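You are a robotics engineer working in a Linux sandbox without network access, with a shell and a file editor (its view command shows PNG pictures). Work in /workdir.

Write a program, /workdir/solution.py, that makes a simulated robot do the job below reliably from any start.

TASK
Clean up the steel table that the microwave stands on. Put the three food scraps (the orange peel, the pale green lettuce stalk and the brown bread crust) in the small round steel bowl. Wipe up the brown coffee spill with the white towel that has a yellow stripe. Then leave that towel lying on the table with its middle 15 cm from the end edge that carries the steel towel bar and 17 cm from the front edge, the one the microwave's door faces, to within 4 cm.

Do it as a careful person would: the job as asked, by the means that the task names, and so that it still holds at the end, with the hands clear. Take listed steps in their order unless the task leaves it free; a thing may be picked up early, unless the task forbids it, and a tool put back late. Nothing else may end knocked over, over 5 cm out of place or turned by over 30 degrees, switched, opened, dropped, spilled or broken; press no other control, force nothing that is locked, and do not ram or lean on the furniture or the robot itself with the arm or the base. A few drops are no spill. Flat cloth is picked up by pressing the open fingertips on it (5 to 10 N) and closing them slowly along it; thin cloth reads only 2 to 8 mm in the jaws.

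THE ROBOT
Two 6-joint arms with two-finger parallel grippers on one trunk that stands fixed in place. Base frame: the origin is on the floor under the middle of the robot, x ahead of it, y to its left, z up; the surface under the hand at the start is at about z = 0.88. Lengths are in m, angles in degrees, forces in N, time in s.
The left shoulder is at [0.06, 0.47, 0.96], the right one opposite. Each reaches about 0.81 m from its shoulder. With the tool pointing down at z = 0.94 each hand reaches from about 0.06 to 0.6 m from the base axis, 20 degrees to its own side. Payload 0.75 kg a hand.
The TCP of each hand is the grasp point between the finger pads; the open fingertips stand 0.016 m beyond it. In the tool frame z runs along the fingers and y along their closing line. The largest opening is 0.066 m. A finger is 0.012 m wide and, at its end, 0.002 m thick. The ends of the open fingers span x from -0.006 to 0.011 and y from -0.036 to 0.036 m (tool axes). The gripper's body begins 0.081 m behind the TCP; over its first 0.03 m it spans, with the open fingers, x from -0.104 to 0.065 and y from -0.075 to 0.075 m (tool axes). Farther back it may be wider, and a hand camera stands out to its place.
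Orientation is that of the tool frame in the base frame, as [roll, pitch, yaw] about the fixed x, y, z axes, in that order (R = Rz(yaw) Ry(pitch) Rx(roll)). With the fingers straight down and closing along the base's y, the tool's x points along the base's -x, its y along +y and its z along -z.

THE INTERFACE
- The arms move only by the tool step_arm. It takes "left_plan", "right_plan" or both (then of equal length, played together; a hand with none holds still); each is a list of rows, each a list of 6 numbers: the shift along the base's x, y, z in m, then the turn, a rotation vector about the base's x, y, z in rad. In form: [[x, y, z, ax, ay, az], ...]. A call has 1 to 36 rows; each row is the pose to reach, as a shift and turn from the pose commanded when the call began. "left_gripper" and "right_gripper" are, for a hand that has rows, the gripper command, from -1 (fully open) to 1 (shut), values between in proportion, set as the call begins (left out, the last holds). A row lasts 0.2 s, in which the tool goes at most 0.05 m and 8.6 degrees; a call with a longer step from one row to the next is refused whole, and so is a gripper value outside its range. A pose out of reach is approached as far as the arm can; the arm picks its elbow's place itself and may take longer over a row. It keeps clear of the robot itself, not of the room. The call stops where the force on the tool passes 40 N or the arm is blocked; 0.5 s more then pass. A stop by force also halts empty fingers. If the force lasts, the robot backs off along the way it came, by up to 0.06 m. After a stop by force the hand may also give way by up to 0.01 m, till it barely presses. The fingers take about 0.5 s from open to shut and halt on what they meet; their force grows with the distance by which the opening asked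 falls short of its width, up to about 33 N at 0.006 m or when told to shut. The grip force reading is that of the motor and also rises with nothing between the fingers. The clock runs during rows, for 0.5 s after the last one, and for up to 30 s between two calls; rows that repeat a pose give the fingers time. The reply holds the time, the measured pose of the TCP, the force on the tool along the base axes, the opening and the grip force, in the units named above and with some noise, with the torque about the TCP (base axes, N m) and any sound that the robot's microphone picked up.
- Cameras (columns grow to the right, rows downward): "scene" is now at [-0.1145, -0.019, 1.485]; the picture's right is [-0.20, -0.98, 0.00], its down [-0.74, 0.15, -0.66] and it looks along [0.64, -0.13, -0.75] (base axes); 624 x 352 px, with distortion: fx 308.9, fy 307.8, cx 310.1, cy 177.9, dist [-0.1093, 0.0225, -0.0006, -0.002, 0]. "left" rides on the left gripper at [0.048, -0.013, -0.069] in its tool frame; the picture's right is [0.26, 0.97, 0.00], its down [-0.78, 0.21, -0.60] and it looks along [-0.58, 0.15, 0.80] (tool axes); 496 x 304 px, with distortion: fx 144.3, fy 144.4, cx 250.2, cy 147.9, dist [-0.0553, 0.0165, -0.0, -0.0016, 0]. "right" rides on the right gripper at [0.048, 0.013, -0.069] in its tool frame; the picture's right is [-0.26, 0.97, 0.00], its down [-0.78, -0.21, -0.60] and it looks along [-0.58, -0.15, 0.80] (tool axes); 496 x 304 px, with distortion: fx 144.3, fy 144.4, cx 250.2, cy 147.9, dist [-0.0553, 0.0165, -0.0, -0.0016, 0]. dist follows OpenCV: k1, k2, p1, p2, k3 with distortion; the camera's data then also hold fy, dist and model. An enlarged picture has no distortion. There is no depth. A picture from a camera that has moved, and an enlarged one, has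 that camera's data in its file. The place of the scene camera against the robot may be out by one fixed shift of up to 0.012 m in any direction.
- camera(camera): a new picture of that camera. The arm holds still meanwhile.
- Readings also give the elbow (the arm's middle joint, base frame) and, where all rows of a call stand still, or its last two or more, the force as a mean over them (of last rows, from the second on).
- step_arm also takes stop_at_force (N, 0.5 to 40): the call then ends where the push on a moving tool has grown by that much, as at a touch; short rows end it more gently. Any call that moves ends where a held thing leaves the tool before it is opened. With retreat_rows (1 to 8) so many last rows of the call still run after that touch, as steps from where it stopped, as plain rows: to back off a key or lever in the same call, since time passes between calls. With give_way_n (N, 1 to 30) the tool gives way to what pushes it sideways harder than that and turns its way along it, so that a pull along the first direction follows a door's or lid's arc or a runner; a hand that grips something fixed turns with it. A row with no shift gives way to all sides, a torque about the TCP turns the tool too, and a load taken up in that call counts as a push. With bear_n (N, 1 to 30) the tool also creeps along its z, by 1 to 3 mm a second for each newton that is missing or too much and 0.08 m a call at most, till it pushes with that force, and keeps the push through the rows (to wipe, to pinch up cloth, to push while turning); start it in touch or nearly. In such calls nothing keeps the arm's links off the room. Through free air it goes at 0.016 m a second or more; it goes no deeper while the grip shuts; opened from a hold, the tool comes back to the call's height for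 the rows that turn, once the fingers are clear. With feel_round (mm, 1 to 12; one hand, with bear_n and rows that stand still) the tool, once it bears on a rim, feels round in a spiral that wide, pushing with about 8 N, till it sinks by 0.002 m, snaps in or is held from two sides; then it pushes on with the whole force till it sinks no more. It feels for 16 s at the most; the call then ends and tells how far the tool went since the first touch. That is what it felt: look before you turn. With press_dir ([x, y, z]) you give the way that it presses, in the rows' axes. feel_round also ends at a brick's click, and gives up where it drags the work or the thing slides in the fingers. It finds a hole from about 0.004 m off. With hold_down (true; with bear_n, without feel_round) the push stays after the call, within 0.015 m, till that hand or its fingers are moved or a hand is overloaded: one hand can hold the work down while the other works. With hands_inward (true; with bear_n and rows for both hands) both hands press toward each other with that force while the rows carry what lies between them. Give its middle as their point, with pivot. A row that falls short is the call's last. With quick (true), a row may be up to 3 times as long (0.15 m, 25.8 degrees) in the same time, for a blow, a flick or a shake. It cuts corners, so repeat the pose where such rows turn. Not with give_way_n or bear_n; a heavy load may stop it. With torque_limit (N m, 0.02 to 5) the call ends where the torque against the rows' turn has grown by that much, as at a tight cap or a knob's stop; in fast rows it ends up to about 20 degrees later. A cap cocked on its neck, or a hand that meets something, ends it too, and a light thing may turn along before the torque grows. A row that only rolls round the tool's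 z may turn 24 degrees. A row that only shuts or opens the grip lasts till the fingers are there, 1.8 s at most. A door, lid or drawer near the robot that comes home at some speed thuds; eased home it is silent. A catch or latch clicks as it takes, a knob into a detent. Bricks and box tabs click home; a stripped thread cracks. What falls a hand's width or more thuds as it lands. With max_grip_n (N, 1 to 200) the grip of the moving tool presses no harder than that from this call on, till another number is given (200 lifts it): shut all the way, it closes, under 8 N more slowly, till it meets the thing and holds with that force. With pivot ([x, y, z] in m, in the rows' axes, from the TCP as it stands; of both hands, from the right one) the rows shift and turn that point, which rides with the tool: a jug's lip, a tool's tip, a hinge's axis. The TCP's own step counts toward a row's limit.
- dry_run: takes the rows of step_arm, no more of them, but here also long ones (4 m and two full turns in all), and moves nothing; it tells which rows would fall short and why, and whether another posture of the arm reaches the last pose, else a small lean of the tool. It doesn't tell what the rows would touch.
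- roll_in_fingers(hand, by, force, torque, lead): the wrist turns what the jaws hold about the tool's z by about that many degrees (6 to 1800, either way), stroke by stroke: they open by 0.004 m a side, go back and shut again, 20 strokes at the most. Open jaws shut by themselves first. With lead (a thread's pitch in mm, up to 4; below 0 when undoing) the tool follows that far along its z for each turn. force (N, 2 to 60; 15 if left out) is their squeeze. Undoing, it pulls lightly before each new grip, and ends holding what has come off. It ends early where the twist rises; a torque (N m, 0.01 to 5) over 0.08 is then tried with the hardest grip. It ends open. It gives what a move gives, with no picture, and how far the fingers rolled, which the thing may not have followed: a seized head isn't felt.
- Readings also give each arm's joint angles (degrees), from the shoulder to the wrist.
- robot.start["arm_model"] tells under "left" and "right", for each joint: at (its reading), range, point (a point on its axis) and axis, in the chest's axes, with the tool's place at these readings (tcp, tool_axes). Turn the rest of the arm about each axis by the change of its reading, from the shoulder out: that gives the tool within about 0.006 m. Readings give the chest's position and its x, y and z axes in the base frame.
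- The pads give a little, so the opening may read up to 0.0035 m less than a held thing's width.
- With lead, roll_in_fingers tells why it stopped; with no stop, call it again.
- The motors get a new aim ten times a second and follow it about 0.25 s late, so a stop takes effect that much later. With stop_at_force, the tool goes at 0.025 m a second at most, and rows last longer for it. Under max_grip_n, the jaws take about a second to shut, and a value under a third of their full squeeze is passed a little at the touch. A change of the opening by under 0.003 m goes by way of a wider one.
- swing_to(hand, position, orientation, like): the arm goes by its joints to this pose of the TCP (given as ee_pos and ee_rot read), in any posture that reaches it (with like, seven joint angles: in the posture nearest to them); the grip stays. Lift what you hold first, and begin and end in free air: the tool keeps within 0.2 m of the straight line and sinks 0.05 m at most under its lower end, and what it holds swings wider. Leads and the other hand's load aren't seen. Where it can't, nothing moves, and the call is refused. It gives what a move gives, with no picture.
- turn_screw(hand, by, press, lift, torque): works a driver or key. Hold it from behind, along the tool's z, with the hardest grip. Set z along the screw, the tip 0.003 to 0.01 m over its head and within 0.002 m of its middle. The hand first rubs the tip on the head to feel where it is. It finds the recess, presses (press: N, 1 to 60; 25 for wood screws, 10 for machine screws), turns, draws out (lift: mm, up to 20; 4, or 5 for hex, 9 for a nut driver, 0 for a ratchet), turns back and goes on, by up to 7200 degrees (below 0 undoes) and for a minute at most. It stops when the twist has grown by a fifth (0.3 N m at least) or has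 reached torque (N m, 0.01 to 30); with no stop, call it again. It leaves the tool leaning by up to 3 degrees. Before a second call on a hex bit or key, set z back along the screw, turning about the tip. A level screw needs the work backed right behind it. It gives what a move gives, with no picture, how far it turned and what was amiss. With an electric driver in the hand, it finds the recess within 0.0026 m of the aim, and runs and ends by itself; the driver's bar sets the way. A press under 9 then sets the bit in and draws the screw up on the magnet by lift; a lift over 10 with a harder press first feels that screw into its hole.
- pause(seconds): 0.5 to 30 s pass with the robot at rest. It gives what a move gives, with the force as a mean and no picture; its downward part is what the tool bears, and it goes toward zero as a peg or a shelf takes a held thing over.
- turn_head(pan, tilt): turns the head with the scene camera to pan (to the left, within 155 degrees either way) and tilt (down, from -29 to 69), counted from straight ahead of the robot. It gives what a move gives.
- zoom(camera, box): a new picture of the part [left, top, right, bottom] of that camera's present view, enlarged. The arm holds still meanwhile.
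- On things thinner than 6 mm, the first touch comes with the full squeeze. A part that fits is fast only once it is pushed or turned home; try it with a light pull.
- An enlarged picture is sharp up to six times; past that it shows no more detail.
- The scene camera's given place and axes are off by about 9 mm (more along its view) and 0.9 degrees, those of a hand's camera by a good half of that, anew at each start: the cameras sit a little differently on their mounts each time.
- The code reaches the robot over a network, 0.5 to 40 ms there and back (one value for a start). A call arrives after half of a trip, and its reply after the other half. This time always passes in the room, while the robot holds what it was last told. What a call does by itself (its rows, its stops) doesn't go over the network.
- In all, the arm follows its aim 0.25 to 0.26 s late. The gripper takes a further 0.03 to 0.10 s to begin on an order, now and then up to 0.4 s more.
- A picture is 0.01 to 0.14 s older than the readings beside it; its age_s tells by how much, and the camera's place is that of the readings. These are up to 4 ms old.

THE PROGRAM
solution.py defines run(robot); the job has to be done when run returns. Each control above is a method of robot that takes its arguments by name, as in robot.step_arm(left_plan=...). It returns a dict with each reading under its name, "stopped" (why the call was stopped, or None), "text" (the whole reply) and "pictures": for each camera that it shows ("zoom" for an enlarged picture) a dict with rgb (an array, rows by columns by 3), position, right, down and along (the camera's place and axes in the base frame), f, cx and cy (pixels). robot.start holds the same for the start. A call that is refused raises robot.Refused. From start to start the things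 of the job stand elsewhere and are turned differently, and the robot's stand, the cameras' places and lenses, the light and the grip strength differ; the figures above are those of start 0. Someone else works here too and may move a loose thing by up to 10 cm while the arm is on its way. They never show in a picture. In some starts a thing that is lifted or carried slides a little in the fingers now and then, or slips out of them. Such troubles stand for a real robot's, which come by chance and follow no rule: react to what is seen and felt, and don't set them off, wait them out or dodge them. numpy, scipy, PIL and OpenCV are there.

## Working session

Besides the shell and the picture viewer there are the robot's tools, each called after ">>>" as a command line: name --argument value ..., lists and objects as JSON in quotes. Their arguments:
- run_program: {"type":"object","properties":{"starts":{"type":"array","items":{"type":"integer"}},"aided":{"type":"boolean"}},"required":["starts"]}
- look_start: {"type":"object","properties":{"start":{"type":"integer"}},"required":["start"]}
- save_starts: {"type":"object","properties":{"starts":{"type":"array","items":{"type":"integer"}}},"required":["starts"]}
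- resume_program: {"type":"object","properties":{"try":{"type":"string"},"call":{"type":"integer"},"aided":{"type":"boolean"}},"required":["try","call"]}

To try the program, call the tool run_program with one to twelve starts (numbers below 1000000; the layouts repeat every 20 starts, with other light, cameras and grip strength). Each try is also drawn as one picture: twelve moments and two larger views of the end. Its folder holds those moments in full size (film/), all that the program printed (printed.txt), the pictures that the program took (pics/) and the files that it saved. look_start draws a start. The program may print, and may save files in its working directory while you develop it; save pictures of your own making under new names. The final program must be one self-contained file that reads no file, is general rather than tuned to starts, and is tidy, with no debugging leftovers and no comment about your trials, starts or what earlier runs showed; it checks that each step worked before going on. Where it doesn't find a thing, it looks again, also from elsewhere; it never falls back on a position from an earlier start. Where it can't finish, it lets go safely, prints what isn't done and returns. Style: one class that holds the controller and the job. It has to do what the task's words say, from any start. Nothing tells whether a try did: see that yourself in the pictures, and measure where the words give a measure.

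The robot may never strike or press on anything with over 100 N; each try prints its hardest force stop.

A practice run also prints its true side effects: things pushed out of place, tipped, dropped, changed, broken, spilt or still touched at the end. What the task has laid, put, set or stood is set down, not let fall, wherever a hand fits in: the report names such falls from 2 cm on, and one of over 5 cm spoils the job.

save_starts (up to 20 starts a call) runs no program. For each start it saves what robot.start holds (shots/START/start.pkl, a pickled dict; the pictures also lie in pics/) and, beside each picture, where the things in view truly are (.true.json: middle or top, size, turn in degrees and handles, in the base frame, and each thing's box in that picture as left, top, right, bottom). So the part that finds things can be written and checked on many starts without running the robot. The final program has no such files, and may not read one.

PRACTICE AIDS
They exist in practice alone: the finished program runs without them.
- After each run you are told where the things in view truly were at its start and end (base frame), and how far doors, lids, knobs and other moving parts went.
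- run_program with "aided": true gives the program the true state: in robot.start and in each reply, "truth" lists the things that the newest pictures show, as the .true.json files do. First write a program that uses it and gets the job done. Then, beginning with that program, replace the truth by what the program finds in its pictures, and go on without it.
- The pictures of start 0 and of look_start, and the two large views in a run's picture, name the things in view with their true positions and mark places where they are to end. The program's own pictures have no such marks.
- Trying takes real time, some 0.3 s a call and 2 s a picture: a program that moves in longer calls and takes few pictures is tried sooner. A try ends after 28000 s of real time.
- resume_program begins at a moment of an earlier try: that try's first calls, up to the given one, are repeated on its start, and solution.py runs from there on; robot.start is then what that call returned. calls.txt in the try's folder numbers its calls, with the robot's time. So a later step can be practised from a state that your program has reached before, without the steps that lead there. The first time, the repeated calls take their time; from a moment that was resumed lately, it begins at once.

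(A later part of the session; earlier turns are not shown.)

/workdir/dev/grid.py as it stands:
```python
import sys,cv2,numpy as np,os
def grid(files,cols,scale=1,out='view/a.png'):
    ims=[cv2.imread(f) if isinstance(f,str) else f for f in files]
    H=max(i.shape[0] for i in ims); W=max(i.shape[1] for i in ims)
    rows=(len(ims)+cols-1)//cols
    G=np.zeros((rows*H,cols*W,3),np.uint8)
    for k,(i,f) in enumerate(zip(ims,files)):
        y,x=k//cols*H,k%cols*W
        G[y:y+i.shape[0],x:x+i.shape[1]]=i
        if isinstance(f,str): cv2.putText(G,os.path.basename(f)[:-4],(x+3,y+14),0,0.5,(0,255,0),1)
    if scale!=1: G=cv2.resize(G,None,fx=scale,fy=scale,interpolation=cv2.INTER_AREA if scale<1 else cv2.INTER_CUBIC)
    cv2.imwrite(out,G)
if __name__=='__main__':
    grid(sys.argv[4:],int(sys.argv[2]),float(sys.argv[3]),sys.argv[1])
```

```bash
cd /workdir; ls; ls dev runs; cat dev/p0_head.py; cat dev/p1_vision.py
```

```text
dev
pics
runs
shots
solution.py
start0
view
dev:
base.py
col.py
grid.py
montage.py
p0_head.py
p1_vision.py
rect.py
test_scene.py
truth.py

runs:
002_start1
003_start0
004_start2
005_start2
006_start2
007_start2
008_start2
009_start17
010_start0
010_start1
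010_start10
010_start11
010_start3
010_start4
010_start5
010_start6
010_start7
010_start8
"""Clean the microwave's table: scraps into the bowl, wipe up the spill, lay the towel down."""
import itertools

import cv2
import numpy as np
from scipy.optimize import least_squares
from scipy.spatial.transform import Rotation

# Places on the table are (u, v): u from the end edge with the towel bar, v from the front edge.
# A hand's pose is (x, y, z, heading, lean): the fingers lean toward the heading, in degrees.
TABLE_Z = 0.88
TABLE_SIZE = (0.84, 0.76)
TOWEL_GOAL = np.array([0.15, 0.17])
TOWEL_HALF = (0.09, 0.077)
STRIPE_TO_MIDDLE = 0.069
DISPLAY_Z = 1.11
BOWL_RADIUS, BOWL_HEIGHT = 0.069, 0.051
SCRAPS = {"orange peel": (0.05, 0.034, 0.014),
          "lettuce stalk": (0.06, 0.024, 0.016),
          "bread crust": (0.04, 0.04, 0.018)}

HANDS = ("left", "right")
FULL_OPENING = 0.066


class Trouble(Exception):
    """A step did not work."""


class TableCleaner:
    # ------------------------------------------------------------------ picture geometry

    @staticmethod
    def unit(degrees):
        angle = np.radians(degrees)
        return np.stack([np.cos(angle), np.sin(angle)], axis=-1)

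    @staticmethod
    def bearing(vector):
        return np.degrees(np.arctan2(vector[..., 1], vector[..., 0]))

    @staticmethod
    def wrap(degrees, period=360):
        return (degrees + period / 2) % period - period / 2

    @staticmethod
    def at_height(xy, z):
        xy = np.asarray(xy, float)
        return np.concatenate([xy, np.broadcast_to(z, xy.shape[:-1])[..., None]], axis=-1)

    def to_base(self, uv):
        return self.corner + np.asarray(uv) @ self.axes

    def to_table(self, xy):
        return (np.asarray(xy)[..., :2] - self.corner) @ self.axes.T

    def on_table(self, xy, margin=0.0):
        uv = self.to_table(xy)
        return np.all((uv > margin) & (uv < np.array(TABLE_SIZE) - margin), axis=-1)

    @staticmethod
    def project(pic, points):
        """Pixels of points; those that the lens cannot see land far outside the picture."""
        d = points - pic["position"]
        depth = np.maximum(d @ pic["along"], 1e-3)
        x, y = d @ pic["right"] / depth, d @ pic["down"] / depth
        r2 = x * x + y * y
        k1, k2, p1, p2 = pic.get("dist", np.zeros(5))[:4]
        k = 1 + k1 * r2 + k2 * r2 * r2
        px = np.stack([pic["f"] * (x * k + 2 * p1 * x * y + p2 * (r2 + 2 * x * x)) + pic["cx"],
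                       pic.get("fy", pic["f"]) * (y * k + p1 * (r2 + 2 * y * y) + 2 * p2 * x * y)
                       + pic["cy"]], axis=-1)
        return np.clip(px, -2e4, 2e4)

    @staticmethod
    def rays(pic, pixels):
        lens = np.array([[pic["f"], 0, pic["cx"]], [0, pic.get("fy", pic["f"]), pic["cy"]], [0, 0, 1]])
        flat = cv2.undistortPoints(np.array(pixels, float).reshape(-1, 1, 2), lens,
                                   np.array(pic.get("dist", np.zeros(5)), float))[:, 0]
        return flat[:, :1] * pic["right"] + flat[:, 1:] * pic["down"] + pic["along"]

    def on_plane(self, pic, pixels, z):
        """Where the rays of pixels meet the level plane at z (far away if they never do)."""
        rays = self.rays(pic, pixels)
        reach = (z - pic["position"][2]) / np.minimum(rays[:, 2:], -1e-3)
        return pic["position"][:2] + rays[:, :2] * reach

    def sample(self, pic, image, xy, z):
        """The image's values at a grid of places on a level plane, and which of them it shows."""
        px = self.project(pic, self.at_height(xy, z)).astype(np.float32)
        height, width = image.shape[:2]
        seen = np.all((px > 1) & (px < [width - 2, height - 2]), axis=-1)
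        return cv2.remap(image, px[..., 0], px[..., 1], cv2.INTER_LINEAR,
                         borderMode=cv2.BORDER_REPLICATE), seen

    @staticmethod
    def grid(first, second):
        return np.stack(np.meshgrid(first, second), axis=-1)

    def outline_mask(self, pic, points):
        mask = np.zeros(pic["rgb"].shape[:2], np.uint8)
        hull = cv2.convexHull(self.project(pic, points).round().astype(np.int32))
        return cv2.fillConvexPoly(mask, hull, 1) > 0

    @staticmethod
    def smoothed(pic, sigma=0.8):
        return cv2.GaussianBlur(pic["rgb"].astype(np.float32), (0, 0), sigma)

    def balanced(self, pic):
        """Red, green and blue, with the colour cast taken out by way of the grey steel."""
        rgb = self.smoothed(pic)
        top, low = rgb.max(axis=2), rgb.min(axis=2)
        grey = (low > 0.7 * top) & (top > 70) & (top < 245)
        if grey.sum() > 500:
            cast = np.median(rgb[grey] / rgb[grey].mean(axis=1, keepdims=True), axis=0)
            rgb = rgb / np.clip(cast, 0.9, 1.1).astype(np.float32)
        return cv2.split(rgb)

    @staticmethod
    def blobs(mask, least):
        count, labels, stats, _ = cv2.connectedComponentsWithStats(mask.astype(np.uint8))
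        return [labels == i for i in range(1, count) if stats[i, cv2.CC_STAT_AREA] >= least]

    @staticmethod
    def pixels_of(mask):
        return np.argwhere(mask)[:, ::-1].astype(float)

    # ------------------------------------------------------------------ table and microwave

    def find_displays(self, pic):
        """Rays to light blue digits on black within the robot's surroundings."""
        red, green, blue = cv2.split(self.smoothed(pic, 1.2))
        lit = (np.minimum(green, blue) - red > 18) & (green > 0.8 * blue) & (green > 70)
        found = []
        for blob in self.blobs(cv2.dilate(lit.astype(np.uint8), np.ones((7, 7))), 80):
            around = cv2.dilate(blob.astype(np.uint8), np.ones((7, 7))) > blob
            pixel = self.pixels_of(blob & lit).mean(axis=0)
            place = self.on_plane(pic, pixel, DISPLAY_Z)[0]
            if np.median(green[around]) < 60 and np.linalg.norm(place) < 1.5:
                found.append((place, self.rays(pic, pixel)[0]))
        return found

    def find_table(self, pic):
        """Fit the front and end edges of a bright top around the microwave's display."""
        steel = np.log(self.smoothed(pic).min(axis=2) + 10)
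        us, vs = np.arange(-0.75, 0.75, 0.01), np.arange(-0.65, 0.55, 0.01)
        corners = self.grid(us, vs)
        plausible = np.all(corners < -0.18, axis=-1)
        best = (0.85, None, None)
        for (anchor, _), turn in itertools.product(self.find_displays(pic), range(0, 360, 2)):
            axes = self.unit(np.array([turn + 90, turn]))
            if anchor @ axes[1] < 0.2:
                continue
            view, seen = self.sample(pic, steel, anchor + corners @ axes, TABLE_Z)
            across = np.clip(np.roll(view, -1, 1) - np.roll(view, 1, 1), -0.7, 0.7) * seen
            inward = np.clip(np.roll(view, -1, 0) - np.roll(view, 1, 0), -0.7, 0.7) * seen
            front = cv2.blur(inward, (70, 1), anchor=(0, 0))
            end = cv2.blur(across, (1, 55), anchor=(0, 0))
            top = cv2.blur(view, (70, 15), anchor=(0, 0))
            score = (front + end + 0.5 * np.minimum(top - 4.6, 0.2)) * plausible
            at = np.unravel_index(score.argmax(), score.shape)
            if score[at] > best[0]:
                best = (score[at], anchor + corners[at] @ axes, axes)
        if best[1] is not None:
            self.corner, self.axes = best[1:]
        return best[1] is not None

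    def refine_table(self, pic):
        """Lay both edges exactly on the step from the bright top to what lies around it."""
        steel = np.log(self.smoothed(pic).min(axis=2) + 10)
        offsets = np.arange(-0.03, 0.03, 0.001)
        strips = (self.grid(np.arange(0.03, 0.7, 0.005), offsets),
                  self.grid(np.arange(0.03, 0.45, 0.005), offsets)[..., ::-1])
        best = None
        for turn in self.bearing(self.axes[1]) + np.arange(-3, 3.1, 0.25):
            axes = self.unit(np.array([turn + 90, turn]))
            score, shift = 0, []
            for strip in strips:
                view, seen = self.sample(pic, steel, self.corner + strip @ axes, TABLE_Z)
                steps = (np.clip(view[6:] - view[:-6], -1, 1) * seen[3:-3]).mean(axis=1)
                score += steps.max()
                shift.append(offsets[3 + steps.argmax()])
            if best is None or score > best[0]:
                best = (score, self.corner + np.array(shift[::-1]) @ axes, axes)
        self.corner, self.axes = best[1:]

    def find_microwave(self, wide, close):
        """The (u, v) of the display on the microwave's front, from the front's black lower edge."""
        displays = [d for d in self.find_displays(wide) if self.on_table(d[0])]
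        if not displays:
            return None
        place, ray = displays[0]
        u, v = self.to_table(place)
        vs = np.arange(v - 0.05, v + 0.05, 0.001)
        strip = self.to_base(self.grid(np.arange(u, u + 0.35, 0.005), vs))
        view, seen = self.sample(close, np.log(self.smoothed(close).mean(axis=2) + 5), strip, TABLE_Z + 0.005)
        steps = (np.clip(view[:-10] - view[10:], -1, 1) * seen[5:-5]).mean(axis=1)
        front = vs[5 + steps.argmax()]
        along = self.axes @ ray[:2]
        return np.array([u + (front - v) * along[0] / along[1], front])

    # ------------------------------------------------------------------ loose things

    def find_bowl(self, pic, near, span):
        """The middle of the bowl's rim within span of a place, and how much of the rim shows."""
        step = 0.002
        count = int((span + BOWL_RADIUS) / step) + 4
        offsets = self.grid(*[np.arange(-count, count + 1) * step] * 2)
        size = int(BOWL_RADIUS / step) + 3
        spokes = offsets[count - size:count + size + 1, count - size:count + size + 1] @ [1, 1j]
        ring = np.exp(-((abs(spokes) - BOWL_RADIUS) / step) ** 2 / 2)
        ring = ring / ring.sum() * np.exp(2j * np.angle(spokes))
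        bright = np.log(self.smoothed(pic, 0.6).mean(axis=2) + 20)
        view, seen = self.sample(pic, bright, near + offsets, TABLE_Z + BOWL_HEIGHT)
        slope = cv2.Sobel(view, cv2.CV_64F, 1, 0) + 1j * cv2.Sobel(view, cv2.CV_64F, 0, 1)
        edges = slope ** 2 / (abs(slope) ** 2 + 0.3 ** 2) * seen
        score = cv2.filter2D(edges.real, -1, ring.real) + cv2.filter2D(edges.imag, -1, ring.imag)
        score *= (np.linalg.norm(offsets, axis=-1) < span) & self.on_table(near + offsets)
        at = np.unravel_index(score.argmax(), score.shape)
        return near + offsets[at], score[at]

    def bowl_mask(self, pic, bowl):
        circle = self.unit(np.arange(0, 360, 10))
        return self.outline_mask(pic, np.vstack([
            self.at_height(bowl + (BOWL_RADIUS + 0.003) * circle, TABLE_Z + BOWL_HEIGHT),
            self.at_height(bowl + 0.058 * circle, TABLE_Z + 0.02),
            self.at_height(bowl + 0.04 * circle, TABLE_Z)]))

    def food_colours(self, pic):
        """Masks of pale green and of orange to brown."""
        red, green, blue = self.balanced(pic)
        yellow = (green - blue) / (green + 15)
        pale_green = (green > 0.97 * red) & (yellow > 0.17) & (green > 40)
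        warm = ((yellow > 0.27) & (green < 0.97 * red) & (green > 0.56 * red) & (red > 55)
                & (green - blue > 0.7 * (red - green)))
        return [cv2.morphologyEx(mask.astype(np.uint8), cv2.MORPH_OPEN, np.ones((3, 3))) > 0
                for mask in (pale_green, warm)]

    def find_scraps(self, pic, hidden=False):
        """Scraps on the table, outside the hidden part of the picture."""
        red, green, blue = self.balanced(pic)
        found = []
        for names, mask in zip((["lettuce stalk"], ["orange peel", "bread crust"]), self.food_colours(pic)):
            for blob in self.blobs(mask & ~np.asarray(hidden), 40):
                pixels = self.pixels_of(blob)
                places = self.on_plane(pic, pixels, TABLE_Z + 0.008).astype(np.float32)
                middle = np.median(places, axis=0)
                if not self.on_table(middle, -0.03) or self.to_table(middle)[0] > TABLE_SIZE[0]:
                    continue
                if np.median(blue[blob] / (green[blob] + 1)) < 0.27 and np.median(green[blob] / red[blob]) > 0.8:
                    continue
                area = cv2.contourArea(cv2.convexHull(places))
                if 0.0003 < area < 0.007 and np.ptp(places, axis=0).max() < 0.13:
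                    chroma = np.maximum(red, green) - blue
                    body = blob & (chroma > 0.4 * np.percentile(chroma[blob], 80))
                    scrap = self.fit_scrap(pic, body, names)
                    rim = cv2.dilate(np.pad(blob, 1).astype(np.uint8), np.ones((5, 5))) > 0
                    cut = np.pad(np.broadcast_to(hidden, blob.shape), 1, constant_values=True)
                    scrap["whole"] = not (rim & cut).any()
                    found.append(scrap)
        return found

    def fit_scrap(self, pic, mask, names):
        """Fit a rounded block, lying flat or on its side, to an outline in the picture."""
        rounding = 0.004
        normals = self.unit(np.arange(0, 360, 15))
        pixels = self.pixels_of(mask)
        extent = (pixels @ normals.T).max(axis=0) + 0.4
        start = self.on_plane(pic, pixels.mean(axis=0), TABLE_Z + 0.008)[0]
        signs = np.array(list(itertools.product((-1, 1), repeat=3)))
        metres = np.linalg.norm(self.at_height(start, TABLE_Z) - pic["position"]) / pic["f"]

        def misfit(guess, size):
            corners = signs * (np.array(size) / 2 - rounding)
            axes = self.unit(np.array([0, 90]) + np.degrees(guess[3]))
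            points = self.at_height(guess[:2] + corners[:, :2] @ axes,
                                    TABLE_Z + guess[2] + size[2] / 2 + corners[:, 2])
            outline = (self.project(pic, points) @ normals.T).max(axis=0) + rounding / metres
            return np.append((outline - extent) * metres, guess[2] * self.height_trust(pic))

        fits = []
        for name in names:
            long, wide, high = SCRAPS[name]
            for size, penalty in (((long, wide, high), 0), ((long, high, wide), 0.0008)):
                turn = min(np.radians(np.arange(0, 180, 15)),
                           key=lambda a: np.std(misfit(np.r_[start, 0, a], size)))
                fit = least_squares(misfit, np.r_[start, 0, turn], args=(size,),
                                    x_scale=[0.01, 0.01, 0.01, 0.3], max_nfev=25)
                fits.append({"name": name, "size": size, "xy": fit.x[:2], "rise": fit.x[2],
                             "turn": np.degrees(fit.x[3]), "misfit": np.sqrt(np.mean(fit.fun ** 2)) + penalty})
        return min(fits, key=lambda fit: fit["misfit"])

    @staticmethod
    def height_trust(pic):
        """From close by, a thing's size tells its distance; from afar only the table's height does."""
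        return 0.5 if pic["position"][2] < TABLE_Z + 0.3 else 20.0

    def find_towel(self, pic):
        """The towel's middle and turn, from its stripe and the side on which the cloth lies."""
        red, green, blue = self.balanced(pic)
        stripe = (blue < 0.36 * green) & (green > 0.76 * red) & (green < 1.1 * red) & (green > 70)
        best = None
        for blob in self.blobs(cv2.dilate(stripe.astype(np.uint8), np.ones((5, 5))), 60):
            places = self.on_plane(pic, self.pixels_of(blob & stripe), TABLE_Z + 0.007)
            middle = places.mean(axis=0)
            along, across = np.linalg.eigh(np.cov(places.T))[1].T[::-1]
            ends = np.percentile((places - middle) @ along, [0.5, 99.5])
            length = ends[1] - ends[0]
            if self.on_table(middle, -0.02) and 0.08 < length < 0.3 and (best is None or length > best[0]):
                best = (length, middle + along * ends.mean(), along, across)
        if best is None:
            return None
        length, middle, along, across = best
        white = np.minimum(np.minimum(red, green), blue)

        def likeness(side):
            patch = self.grid(np.linspace(-0.06, 0.06, 15), np.linspace(0.025, 0.125, 15))
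            places = middle + patch @ np.array([along, side * across])
            view, seen = self.sample(pic, white, places, TABLE_Z + 0.005)
            level = np.percentile(view * seen * self.on_table(places), [15, 85])
            known = self.towel is not None and side * across @ self.towel["inward"] > 0.5
            return 2 * level[0] - level[1] + 80 * known

        inward = max((1, -1), key=likeness) * across
        return {"xy": middle + STRIPE_TO_MIDDLE * inward, "turn": self.bearing(along), "inward": inward,
                "flat": length > 0.15}

    def find_spill(self, pic):
        """The outline of the largest dark brown patch on the table."""
        red, green, blue = self.balanced(pic)
        brown = (blue < 0.3 * red - 1) & (green < 0.6 * red) & (red > 12)
        best = (0.0006, None)
        for blob in self.blobs(cv2.morphologyEx(brown.astype(np.uint8), cv2.MORPH_OPEN, np.ones((3, 3))), 60):
            places = self.on_plane(pic, self.pixels_of(blob), TABLE_Z).astype(np.float32)
            outline = cv2.convexHull(places)[:, 0]
            area = cv2.contourArea(outline)
            if self.on_table(outline).all() and best[0] < area < 0.03:
                best = (area, outline.astype(float))
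        return best[1]
```

```bash
cd /workdir; cat dev/base.py; cat dev/truth.py; cat dev/test_scene.py; cat solution.py
```

```text
import numpy as np, cv2, pickle, time
from scipy.spatial.transform import Rotation as Rot
np.set_printoptions(precision=4,suppress=True,linewidth=160)
def ori(head,tilt=0,side=0):
    """tool leaning so that the tips point along heading by tilt"""
    return (Rot.from_euler('z',head,degrees=True)*Rot.from_euler('y',-tilt,degrees=True)*Rot.from_euler('x',side,degrees=True)).as_matrix()@np.diag([-1.,1,-1])
class B:
    def __init__(s,robot):
        s.robot=robot; s.r=robot.start; s.log=[]
    def pos(s,h): return np.array(s.r[h+'_ee_pos'])
    def rot(s,h): return Rot.from_euler('xyz',s.r[h+'_ee_rot'],degrees=True).as_matrix()
    def show(s,h,tag=''):
        r=s.r
        print(tag,'t',r['t'],r[h+'_ee_pos'],r[h+'_ee_rot'],'F',r[h+'_contact_force'],r.get(h+'_mean force',''),'w',r[h+'_grip_width'],r[h+'_grip_force'],r[h+'_joint angles'],'STOP '+str(r['stopped']) if r['stopped'] else '')
        extra=[l for l in r['text'].split('\n') if not l.startswith(('t:','left_','right_','chest','head pan','left joints','right joints'))]
        if extra: print('     ',extra)
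    def go(s,h,p,R=None,step=0.04,grip=None,hold=0,**kw):
        d=np.array(p)-s.pos(h)
        a=np.zeros(3) if R is None else Rot.from_matrix(R@s.rot(h).T).as_rotvec()
        n=int(max(1,np.ceil(np.linalg.norm(d)/step),np.ceil(np.degrees(np.linalg.norm(a))/7)))
        rows=[list(np.r_[d,a]*(i+1)/n) for i in range(n)]
        rows+=[rows[-1]]*hold
        return s.rows(h,rows,grip,**kw)
    def rows(s,h,rows,grip=None,**kw):
        kw[h+'_plan']=[[float(x) for x in r] for r in rows]
        if grip is not None: kw[h+'_gripper']=grip
        s.r=s.robot.step_arm(**kw)
        return s.r
    def cam(s,c):
        r=s.robot.camera(camera=c); s.truth={t['name']:t for t in r.get('truth',[])}
        return r['pictures'][c]
    def project(s,pic,P):
        d=np.atleast_2d(P)-pic['position']
        x=d@pic['right']/(d@pic['along']); y=d@pic['down']/(d@pic['along'])
        if 'dist' in pic:
            k1,k2,p1,p2,_=pic['dist']; r2=x*x+y*y; k=1+k1*r2+k2*r2*r2
            x,y=x*k+2*p1*x*y+p2*(r2+2*x*x),y*k+p1*(r2+2*y*y)+2*p2*x*y
        return np.c_[pic['f']*x+pic['cx'],pic.get('fy',pic['f'])*y+pic['cy']]
    def zoom_at(s,P,half):
        pic=s.cam('scene') if not hasattr(s,'scene') else s.scene
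        s.scene=pic
        u,v=s.project(pic,np.array(P))[0]
        box=[int(max(0,u-half)),int(max(0,v-half*.56)),int(min(624,u+half)),int(min(352,v+half*.56))]
        r=s.robot.zoom(camera='scene',box=box); s.truth={t['name']:t for t in r.get('truth',[])}
        return r['pictures']['zoom']
    def ground(s,pic,uv,z=0.88):
        uv=np.atleast_2d(uv).astype(float)
        K=np.array([[pic['f'],0,pic['cx']],[0,pic.get('fy',pic['f']),pic['cy']],[0,0,1]])
        n=cv2.undistortPoints(uv[:,None],K,np.array(pic.get('dist',np.zeros(5)),float))[:,0]
        d=n[:,:1]*pic['right']+n[:,1:]*pic['down']+pic['along']
        return pic['position']+d*((z-pic['position'][2])/d[:,2:])
    def towel(s):
        t=s.truth.get('yellow-striped bar towel')
        print('   towel',t and (t['centre'],t['corners'],t['top_z'],t['lies_open']))
import json,numpy as np
def truth(s):
    T={}
    for c in ['scene','left','right']:
        for t in json.load(open(f'/workdir/shots/{s%20}/pics/000_{c}.true.json'))['things']:
            T[t['name']]=t
    tw=np.array(T['yellow-striped bar towel']['centre'][:2]); cs=np.array(T['yellow-striped bar towel']['corners'])[:,:2]
    d=cs[0]-cs[3]; a=np.radians(round(np.degrees(np.arctan2(d[1],d[0]))/45)*45)
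    v=np.array([np.cos(a),np.sin(a)]); u=np.array([-v[1],v[0]])
    T['corner']=tw-0.113*u-0.12*v; T['u']=u; T['v']=v
    return T
if __name__=='__main__':
    for s in range(20):
        T=truth(s); f=lambda n:((np.array(T[n]['centre'][:2])-T['corner'])@np.array([T['u'],T['v']]).T).round(3)
        print(s,T['corner'].round(3),T['v'].round(2),[ (n[:5],*f(n).tolist()) for n in ['orange peel','lettuce stalk','bread crust','soup bowl']])
import sys,pickle,numpy as np,cv2,time
sys.path.insert(0,'dev')
from truth import truth
exec(open('dev/p0_head.py').read()+open('dev/p1_vision.py').read())
np.set_printoptions(precision=1,suppress=True,linewidth=200)
print('start pictures')
for s in range(20):
    T=truth(s); c=TableCleaner(); pic=pickle.load(open(f'shots/{s}/start.pkl','rb'))['pictures']['scene']
    t=time.time(); ok=c.find_table(pic)
    print(s,len(c.find_displays(pic)),ok,ok and ((c.corner-T['corner'])*1e3, c.bearing(c.axes[1])-c.bearing(T['v'])),round(time.time()-t,1),end=' | ')
print()
for s in [0,1,3,4,5,6,7,8,10,11]:
    pics=pickle.load(open(f'runs/010_start{s}/survey.pkl','rb')); T=truth(s); c=TableCleaner(); c.towel=None
    assert c.find_table(pics[1]); c.refine_table(pics[2])
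    tt=lambda p:(np.array(p[:2])-T['corner'])@np.array([T['u'],T['v']]).T
    bowl,sc=c.find_bowl(pics[2],c.to_base([0.42,0.2]),0.45)
    tw=c.find_towel(pics[3]); sp=c.find_spill(pics[3])
    print(s,'corner',(c.corner-T['corner'])*1e3,round(c.bearing(c.axes[1])-c.bearing(T['v']),1),'mw',c.find_microwave(pics[1],pics[2])*1e3,'bowl',(c.to_table(bowl)-tt(T['soup bowl']['centre']))*1e3,round(sc,2),'towel',c.to_table(tw['xy'])*1e3,tw['flat'],'spill',c.to_table(sp).min(0)*1e3,c.to_table(sp).max(0)*1e3)
    for k in (3,4):
        print('    ',[(x['name'][:3],x['size'][1],(c.to_table(x['xy'])-tt(T[x['name']]['centre']))*1e3,int(c.wrap(x['turn']-T[x['name']]['yaw'],90)),round(float(x['misfit'])*1e3,1),x['whole']) for x in c.find_scraps(pics[k],c.bowl_mask(pics[k],bowl))])
import numpy as np, cv2, pickle, time
from scipy.spatial.transform import Rotation as Rot
np.set_printoptions(precision=4,suppress=True,linewidth=160)
def ori(head,tilt=0,side=0):
    """tool leaning so that the tips point along heading by tilt"""
    return (Rot.from_euler('z',head,degrees=True)*Rot.from_euler('y',-tilt,degrees=True)*Rot.from_euler('x',side,degrees=True)).as_matrix()@np.diag([-1.,1,-1])
class B:
    def __init__(s,robot):
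        s.robot=robot; s.r=robot.start; s.log=[]
    def pos(s,h): return np.array(s.r[h+'_ee_pos'])
    def rot(s,h): return Rot.from_euler('xyz',s.r[h+'_ee_rot'],degrees=True).as_matrix()
    def show(s,h,tag=''):
        r=s.r
        print(tag,'t',r['t'],r[h+'_ee_pos'],r[h+'_ee_rot'],'F',r[h+'_contact_force'],r.get(h+'_mean force',''),'w',r[h+'_grip_width'],r[h+'_grip_force'],r[h+'_joint angles'],'STOP '+str(r['stopped']) if r['stopped'] else '')
        extra=[l for l in r['text'].split('\n') if not l.startswith(('t:','left_','right_','chest','head pan','left joints','right joints'))]
        if extra: print('     ',extra)
    def go(s,h,p,R=None,step=0.04,grip=None,hold=0,**kw):
        d=np.array(p)-s.pos(h)
        a=np.zeros(3) if R is None else Rot.from_matrix(R@s.rot(h).T).as_rotvec()
        n=int(max(1,np.ceil(np.linalg.norm(d)/step),np.ceil(np.degrees(np.linalg.norm(a))/7)))
        rows=[list(np.r_[d,a]*(i+1)/n) for i in range(n)]
        rows+=[rows[-1]]*hold
        return s.rows(h,rows,grip,**kw)
    def rows(s,h,rows,grip=None,**kw):
        kw[h+'_plan']=[[float(x) for x in r] for r in rows]
        if grip is not None: kw[h+'_gripper']=grip
        s.r=s.robot.step_arm(**kw)
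        return s.r
    def cam(s,c):
        r=s.robot.camera(camera=c); s.truth={t['name']:t for t in r.get('truth',[])}
        return r['pictures'][c]
    def project(s,pic,P):
        d=np.atleast_2d(P)-pic['position']
        x=d@pic['right']/(d@pic['along']); y=d@pic['down']/(d@pic['along'])
        if 'dist' in pic:
            k1,k2,p1,p2,_=pic['dist']; r2=x*x+y*y; k=1+k1*r2+k2*r2*r2
            x,y=x*k+2*p1*x*y+p2*(r2+2*x*x),y*k+p1*(r2+2*y*y)+2*p2*x*y
        return np.c_[pic['f']*x+pic['cx'],pic.get('fy',pic['f'])*y+pic['cy']]
    def zoom_at(s,P,half):
        pic=s.cam('scene') if not hasattr(s,'scene') else s.scene
        s.scene=pic
        u,v=s.project(pic,np.array(P))[0]
        box=[int(max(0,u-half)),int(max(0,v-half*.56)),int(min(624,u+half)),int(min(352,v+half*.56))]
        r=s.robot.zoom(camera='scene',box=box); s.truth={t['name']:t for t in r.get('truth',[])}
        return r['pictures']['zoom']
    def ground(s,pic,uv,z=0.88):
        uv=np.atleast_2d(uv).astype(float)
        K=np.array([[pic['f'],0,pic['cx']],[0,pic.get('fy',pic['f']),pic['cy']],[0,0,1]])
        n=cv2.undistortPoints(uv[:,None],K,np.array(pic.get('dist',np.zeros(5)),float))[:,0]
        d=n[:,:1]*pic['right']+n[:,1:]*pic['down']+pic['along']
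        return pic['position']+d*((z-pic['position'][2])/d[:,2:])
    def towel(s):
        t=s.truth.get('yellow-striped bar towel')
        print('   towel',t and (t['centre'],t['corners'],t['top_z'],t['lies_open']))
def run(robot):
    b=B(robot)
    S={'left':np.array([0.06,0.47]),'right':np.array([0.06,-0.47])}
    for stage in (0,1):
        kw={}
        for h,sg in (('left',1),('right',-1)):
            p=b.pos(h); d=p[:2]-S[h]; r0=np.hypot(*d); a0=np.arctan2(d[1],d[0]); R0=b.rot(h)
            a1=a0 if stage==0 else sg*np.radians(70)
            n=8 if stage==0 else 20
            rows=[]
            for i in range(1,n+1):
                k=i/n; r=r0+(0.25-r0)*k; a=a0+(a1-a0)*k
                q=np.r_[S[h]+r*np.array([np.cos(a),np.sin(a)]),p[2]+(1.17-p[2])*min(1,2*k if r0<0.4 else k)]
                rows.append([float(x) for x in np.r_[q-p,0,0,a1*k if stage else 0]])
            kw[h+'_plan']=rows
        b.r=robot.step_arm(**kw); b.show('left'); b.show('right')
    pics=[]
    pics.append(b.cam('scene')); T=b.truth
    tw=np.array(T['yellow-striped bar towel']['centre'][:2]); cs=np.array(T['yellow-striped bar towel']['corners'])[:,:2]
    d=cs[0]-cs[3]; a=np.radians(round(np.degrees(np.arctan2(d[1],d[0]))/45)*45)
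    v=np.array([np.cos(a),np.sin(a)]); u=np.array([-v[1],v[0]]); c=tw-0.093*u-0.095*v
    P=lambda a,b_,z=0.88:np.r_[c+a*u+b_*v,z]
    d=P(0.33,0.25)-np.array([-0.12,0,1.485])
    b.r=robot.turn_head(pan=float(np.degrees(np.arctan2(d[1],d[0]))),tilt=float(np.degrees(np.arctan2(-d[2],np.hypot(d[0],d[1])))))
    pic=b.cam('scene'); pics.append(pic)
    for u0,u1,v0,v1 in [(-0.1,0.82,-0.03,0.45),(-0.02,0.42,-0.02,0.34),(0.36,0.8,-0.02,0.34),(0,0.2,0,0.32)]:
        uv=b.project(pic,[P(a,b_) for a in (u0,u1) for b_ in (v0,v1)])
        box=[int(max(0,uv[:,0].min())),int(max(0,uv[:,1].min())),int(min(624,uv[:,0].max())),int(min(352,uv[:,1].max()))]
        pics.append(robot.zoom(camera='scene',box=box)['pictures']['zoom'])
    pickle.dump(pics,open('survey.pkl','wb'))
```

```bash
cd /workdir; python3 dev/truth.py; python3 - <<'E'
import pickle,json
d=pickle.load(open('shots/0/start.pkl','rb'))
print(json.dumps(d['arm_model'],default=lambda x:x.tolist())[:2500])
print([k for k in d])
print(json.load(open('shots/0/pics/000_scene.true.json')))
E
python3 dev/grid.py view/a.png 2 1.5 runs/010_start0/pics/*zoom.png; ls runs/010_start0/pics runs/004_start2/pics runs/009_start17/pics
```

```text
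0 [ 0.26  -0.203] [ 0.71 -0.71] [('orang', 0.272, 0.025), ('lettu', 0.283, 0.252), ('bread', 0.323, 0.16), ('soup ', 0.574, 0.073)]
1 [ 0.228 -0.51 ] [1. 0.] [('orang', 0.347, 0.082), ('lettu', 0.229, 0.088), ('bread', 0.383, 0.242), ('soup ', 0.53, 0.226)]
2 [ 0.228 -0.51 ] [1. 0.] [('orang', 0.281, 0.091), ('lettu', 0.397, 0.223), ('bread', 0.286, 0.226), ('soup ', 0.554, 0.059)]
3 [ 0.225 -0.309] [ 0.71 -0.71] [('orang', 0.281, 0.022), ('lettu', 0.259, 0.178), ('bread', 0.356, 0.304), ('soup ', 0.418, 0.073)]
4 [ 0.278 -0.46 ] [1. 0.] [('orang', 0.283, 0.069), ('lettu', 0.529, 0.136), ('bread', 0.386, 0.224), ('soup ', 0.69, 0.142)]
5 [ 0.225 -0.168] [ 0.71 -0.71] [('orang', 0.258, 0.026), ('lettu', 0.239, 0.246), ('bread', 0.388, 0.227), ('soup ', 0.551, 0.121)]
6 [ 0.228 -0.41 ] [1. 0.] [('orang', 0.356, 0.039), ('lettu', 0.352, 0.199), ('bread', 0.451, 0.275), ('soup ', 0.59, 0.168)]
7 [ 0.225 -0.168] [ 0.71 -0.71] [('orang', 0.327, 0.154), ('lettu', 0.228, 0.168), ('bread', 0.219, 0.243), ('soup ', 0.45, 0.08)]
8 [ 0.228 -0.51 ] [1. 0.] [('orang', 0.275, 0.176), ('lettu', 0.214, 0.081), ('bread', 0.408, 0.254), ('soup ', 0.47, 0.076)]
9 [ 0.228 -0.51 ] [1. 0.] [('orang', 0.256, 0.073), ('lettu', 0.242, 0.177), ('bread', 0.317, 0.259), ('soup ', 0.516, 0.178)]
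10 [ 0.225 -0.168] [ 0.71 -0.71] [('orang', 0.249, 0.078), ('lettu', 0.241, 0.019), ('bread', 0.306, 0.316), ('soup ', 0.566, 0.077)]
11 [0.228 0.19 ] [1. 0.] [('orang', 0.268, 0.037), ('lettu', 0.231, 0.252), ('bread', 0.378, 0.298), ('soup ', 0.41, 0.117)]
12 [ 0.278 -0.46 ] [1. 0.] [('orang', 0.263, 0.041), ('lettu', 0.251, 0.124), ('bread', 0.329, 0.282), ('soup ', 0.505, 0.189)]
13 [ 0.278 -0.46 ] [1. 0.] [('orang', 0.278, 0.053), ('lettu', 0.341, 0.185), ('bread', 0.42, 0.156), ('soup ', 0.557, 0.185)]
14 [ 0.228 -0.41 ] [1. 0.] [('orang', 0.25, 0.077), ('lettu', 0.259, 0.173), ('bread', 0.494, 0.234), ('soup ', 0.592, 0.102)]
15 [ 0.225 -0.239] [ 0.71 -0.71] [('orang', 0.276, 0.058), ('lettu', 0.325, 0.227), ('bread', 0.242, 0.383), ('soup ', 0.443, 0.087)]
16 [ 0.228 -0.51 ] [1. 0.] [('orang', 0.392, 0.179), ('lettu', 0.274, 0.15), ('bread', 0.574, 0.245), ('soup ', 0.567, 0.08)]
17 [ 0.26  -0.203] [ 0.71 -0.71] [('orang', 0.295, 0.077), ('lettu', 0.236, 0.143), ('bread', 0.365, 0.287), ('soup ', 0.53, 0.093)]
18 [ 0.228 -0.41 ] [1. 0.] [('orang', 0.218, 0.094), ('lettu', 0.231, 0.178), ('bread', 0.473, 0.311), ('soup ', 0.5, 0.172)]
19 [ 0.228 -0.41 ] [1. 0.] [('orang', 0.472, 0.063), ('lettu', 0.425, 0.131), ('bread', 0.483, 0.199), ('soup ', 0.636, 0.152)]
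{"left": {"at": [60.83, 23.46, 0.0, 45.99, 0.04, 111.37, 60.72], "range": [[-175.0, 175.0], [-104.0, 70.0], [0.0, 0.0], [2.0, 178.0], [-175.0, 175.0], [-105.0, 126.0], [-175.0, 175.0]], "point": [[0.06, 0.47, -0.0481], [0.06, 0.47, 0.0], [0.06, 0.47, 0.0], [0.1448, 0.318, 0.2515], [0.2361, 0.1545, 0.3217], [0.2817, 0.0727, 0.3568], [0.281, 0.074, 0.2521]], "axis": [[0.0, 0.0, -1.0], [0.8732, 0.4874, 0.0], [0.0, 0.0, 0.0], [0.8732, 0.4874, 0.0], [-0.4564, 0.8176, -0.3511], [0.8733, 0.4872, -0.0006], [0.0075, -0.0122, 0.9999]], "slides": [false, false, false, false, false, false, false], "tcp": [0.2803, 0.0752, 0.1571], "tool_axes": [[-1.0, 0.0014, 0.0068], [0.0014, 0.9999, 0.0122], [-0.0067, 0.0122, -0.9999]]}, "right": {"at": [31.04, -1.57, 0.0, 80.75, -0.05, 101.43, 30.94], "range": [[-175.0, 175.0], [-104.0, 70.0], [0.0, 0.0], [2.0, 178.0], [-175.0, 175.0], [-105.0, 126.0], [-175.0, 175.0]], "point": [[0.06, -0.47, -0.0481], [0.06, -0.47, 0.0], [0.06, -0.47, 0.0], [0.104, -0.4436, 0.3015], [0.2723, -0.3423, 0.3391], [0.3564, -0.2916, 0.3579], [0.3555, -0.2923, 0.2531]], "axis": [[0.0, 0.0, 1.0], [-0.5156, 0.8568, 0.0], [0.0, 0.0, 0.0], [-0.5156, 0.8568, 0.0], [0.8416, 0.5064, 0.1878], [-0.5155, 0.8569, -0.0008], [-0.0087, -0.0062, -0.9999]], "slides": [false, false, false, false, false, false, false], "tcp": [0.3548, -0.2929, 0.1581], "tool_axes": [[-1.0, -0.0007, 0.0079], [-0.0008, 1.0, -0.0062], [-0.0079, -0.0062, -1.0]]}}
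['stopped', 'text', 't', 'left_ee_pos', 'left_ee_rot', 'left_contact_force', 'left_ft_torque', 'left_grip_width', 'left_grip_force', 'left_joint angles', 'left_elbow', 'right_ee_pos', 'right_ee_rot', 'right_contact_force', 'right_ft_torque', 'right_grip_width', 'right_grip_force', 'right_joint angles', 'right_elbow', 'chest position', 'chest axes', 'head pan, tilt', 'pictures', 'arm_model']
{'time_s': 0.0, 'things': [{'name': 'orange peel', 'centre': [0.47, -0.028, 0.887], 'size': [0.05, 0.034, 0.014], 'yaw': 31.0, 'tilt': 0, 'foot_top_z': [0.88, 0.894], 'box': [256, 160, 276, 177]}, {'name': 'soup bowl', 'centre': [0.718, 0.151, 0.906], 'size': [0.14, 0.136, 0.051], 'yaw': 8.0, 'tilt': 0, 'foot_top_z': [0.88, 0.931], 'box': [193, 97, 220, 118]}, {'name': 'lettuce stalk', 'centre': [0.639, -0.181, 0.888], 'size': [0.06, 0.024, 0.016], 'yaw': -2.0, 'tilt': 0, 'foot_top_z': [0.88, 0.896], 'box': [303, 115, 313, 130]}, {'name': 'bread crust', 'centre': [0.602, -0.088, 0.889], 'size': [0.04, 0.04, 0.018], 'yaw': -134.0, 'tilt': 0, 'foot_top_z': [0.88, 0.898], 'box': [272, 127, 289, 141]}, {'name': 'yellow-striped bar towel', 'centre': [0.425, -0.208, 0.884], 'corners': [[0.435, -0.329, 0.881], [0.538, -0.224, 0.887], [0.415, -0.094, 0.881], [0.31, -0.206, 0.883]], 'top_z': 0.903, 'own_corners': [[0.415, -0.094, 0.881], [0.409, -0.098, 0.883], [0.414, -0.102, 0.884], [0.42, -0.104, 0.885]], 'lies_open': 0.26, 'box': [293, 140, 375, 206]}, {'name': 'microwave time dial', 'centre': [0.76, -0.177, 1.037], 'handles': [[0.758, -0.176, 1.037]], 'moves': 'turns', 'axis': [0.71, -0.71, 0.0], 'pivot': [0.768, -0.185, 1.037], 'now': 0.0, 'shut_open': [0.0, 330.0], 'box': [292, 52, 306, 67]}, {'name': 'microwave start button', 'centre': [0.75, -0.199, 0.929], 'handles': [[0.749, -0.198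, 0.929]], 'moves': 'slides', 'axis': [0.71, -0.71, 0.0], 'now': -0.0, 'shut_open': [0.0, 0.002], 'box': [303, 87, 311, 94]}]}
runs/004_start2/pics:
000_left.json
000_left.png
000_right.json
000_right.png
000_scene.json
000_scene.png
003_scene.json
003_scene.png
004_zoom.json
004_zoom.png
006_zoom.json
006_zoom.png
009_zoom.json
009_zoom.png
011_zoom.json
011_zoom.png
016_right.json
016_right.png
019_right.json
019_right.png
022_right.json
022_right.png
023_zoom.json
023_zoom.png
028_right.json
028_right.png
032_right.json
032_right.png
034_right.json
034_right.png
035_zoom.json
035_zoom.png
041_right.json
041_right.png
044_right.json
044_right.png
047_right.json
047_right.png
048_zoom.json
048_zoom.png

runs/009_start17/pics:
000_left.json
000_left.png
000_right.json
000_right.png
000_scene.json
000_scene.png
007_right.json
007_right.png
008_scene.json
008_scene.png
009_zoom.json
009_zoom.png
015_right.json
015_right.png
016_zoom.json
016_zoom.png
022_right.json
022_right.png
023_zoom.json
023_zoom.png
029_right.json
029_right.png
030_zoom.json
030_zoom.png
037_left.json
037_left.png
040_left.json
040_left.png
041_zoom.json
041_zoom.png
043_left.json
043_left.png
044_zoom.json
044_zoom.png

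runs/010_start0/pics:
000_left.json
000_left.png
000_right.json
000_right.png
000_scene.json
000_scene.png
004_scene.json
004_scene.png
006_scene.json
006_scene.png
007_zoom.json
007_zoom.png
008_zoom.json
008_zoom.png
009_zoom.json
009_zoom.png
010_zoom.json
010_zoom.png
```

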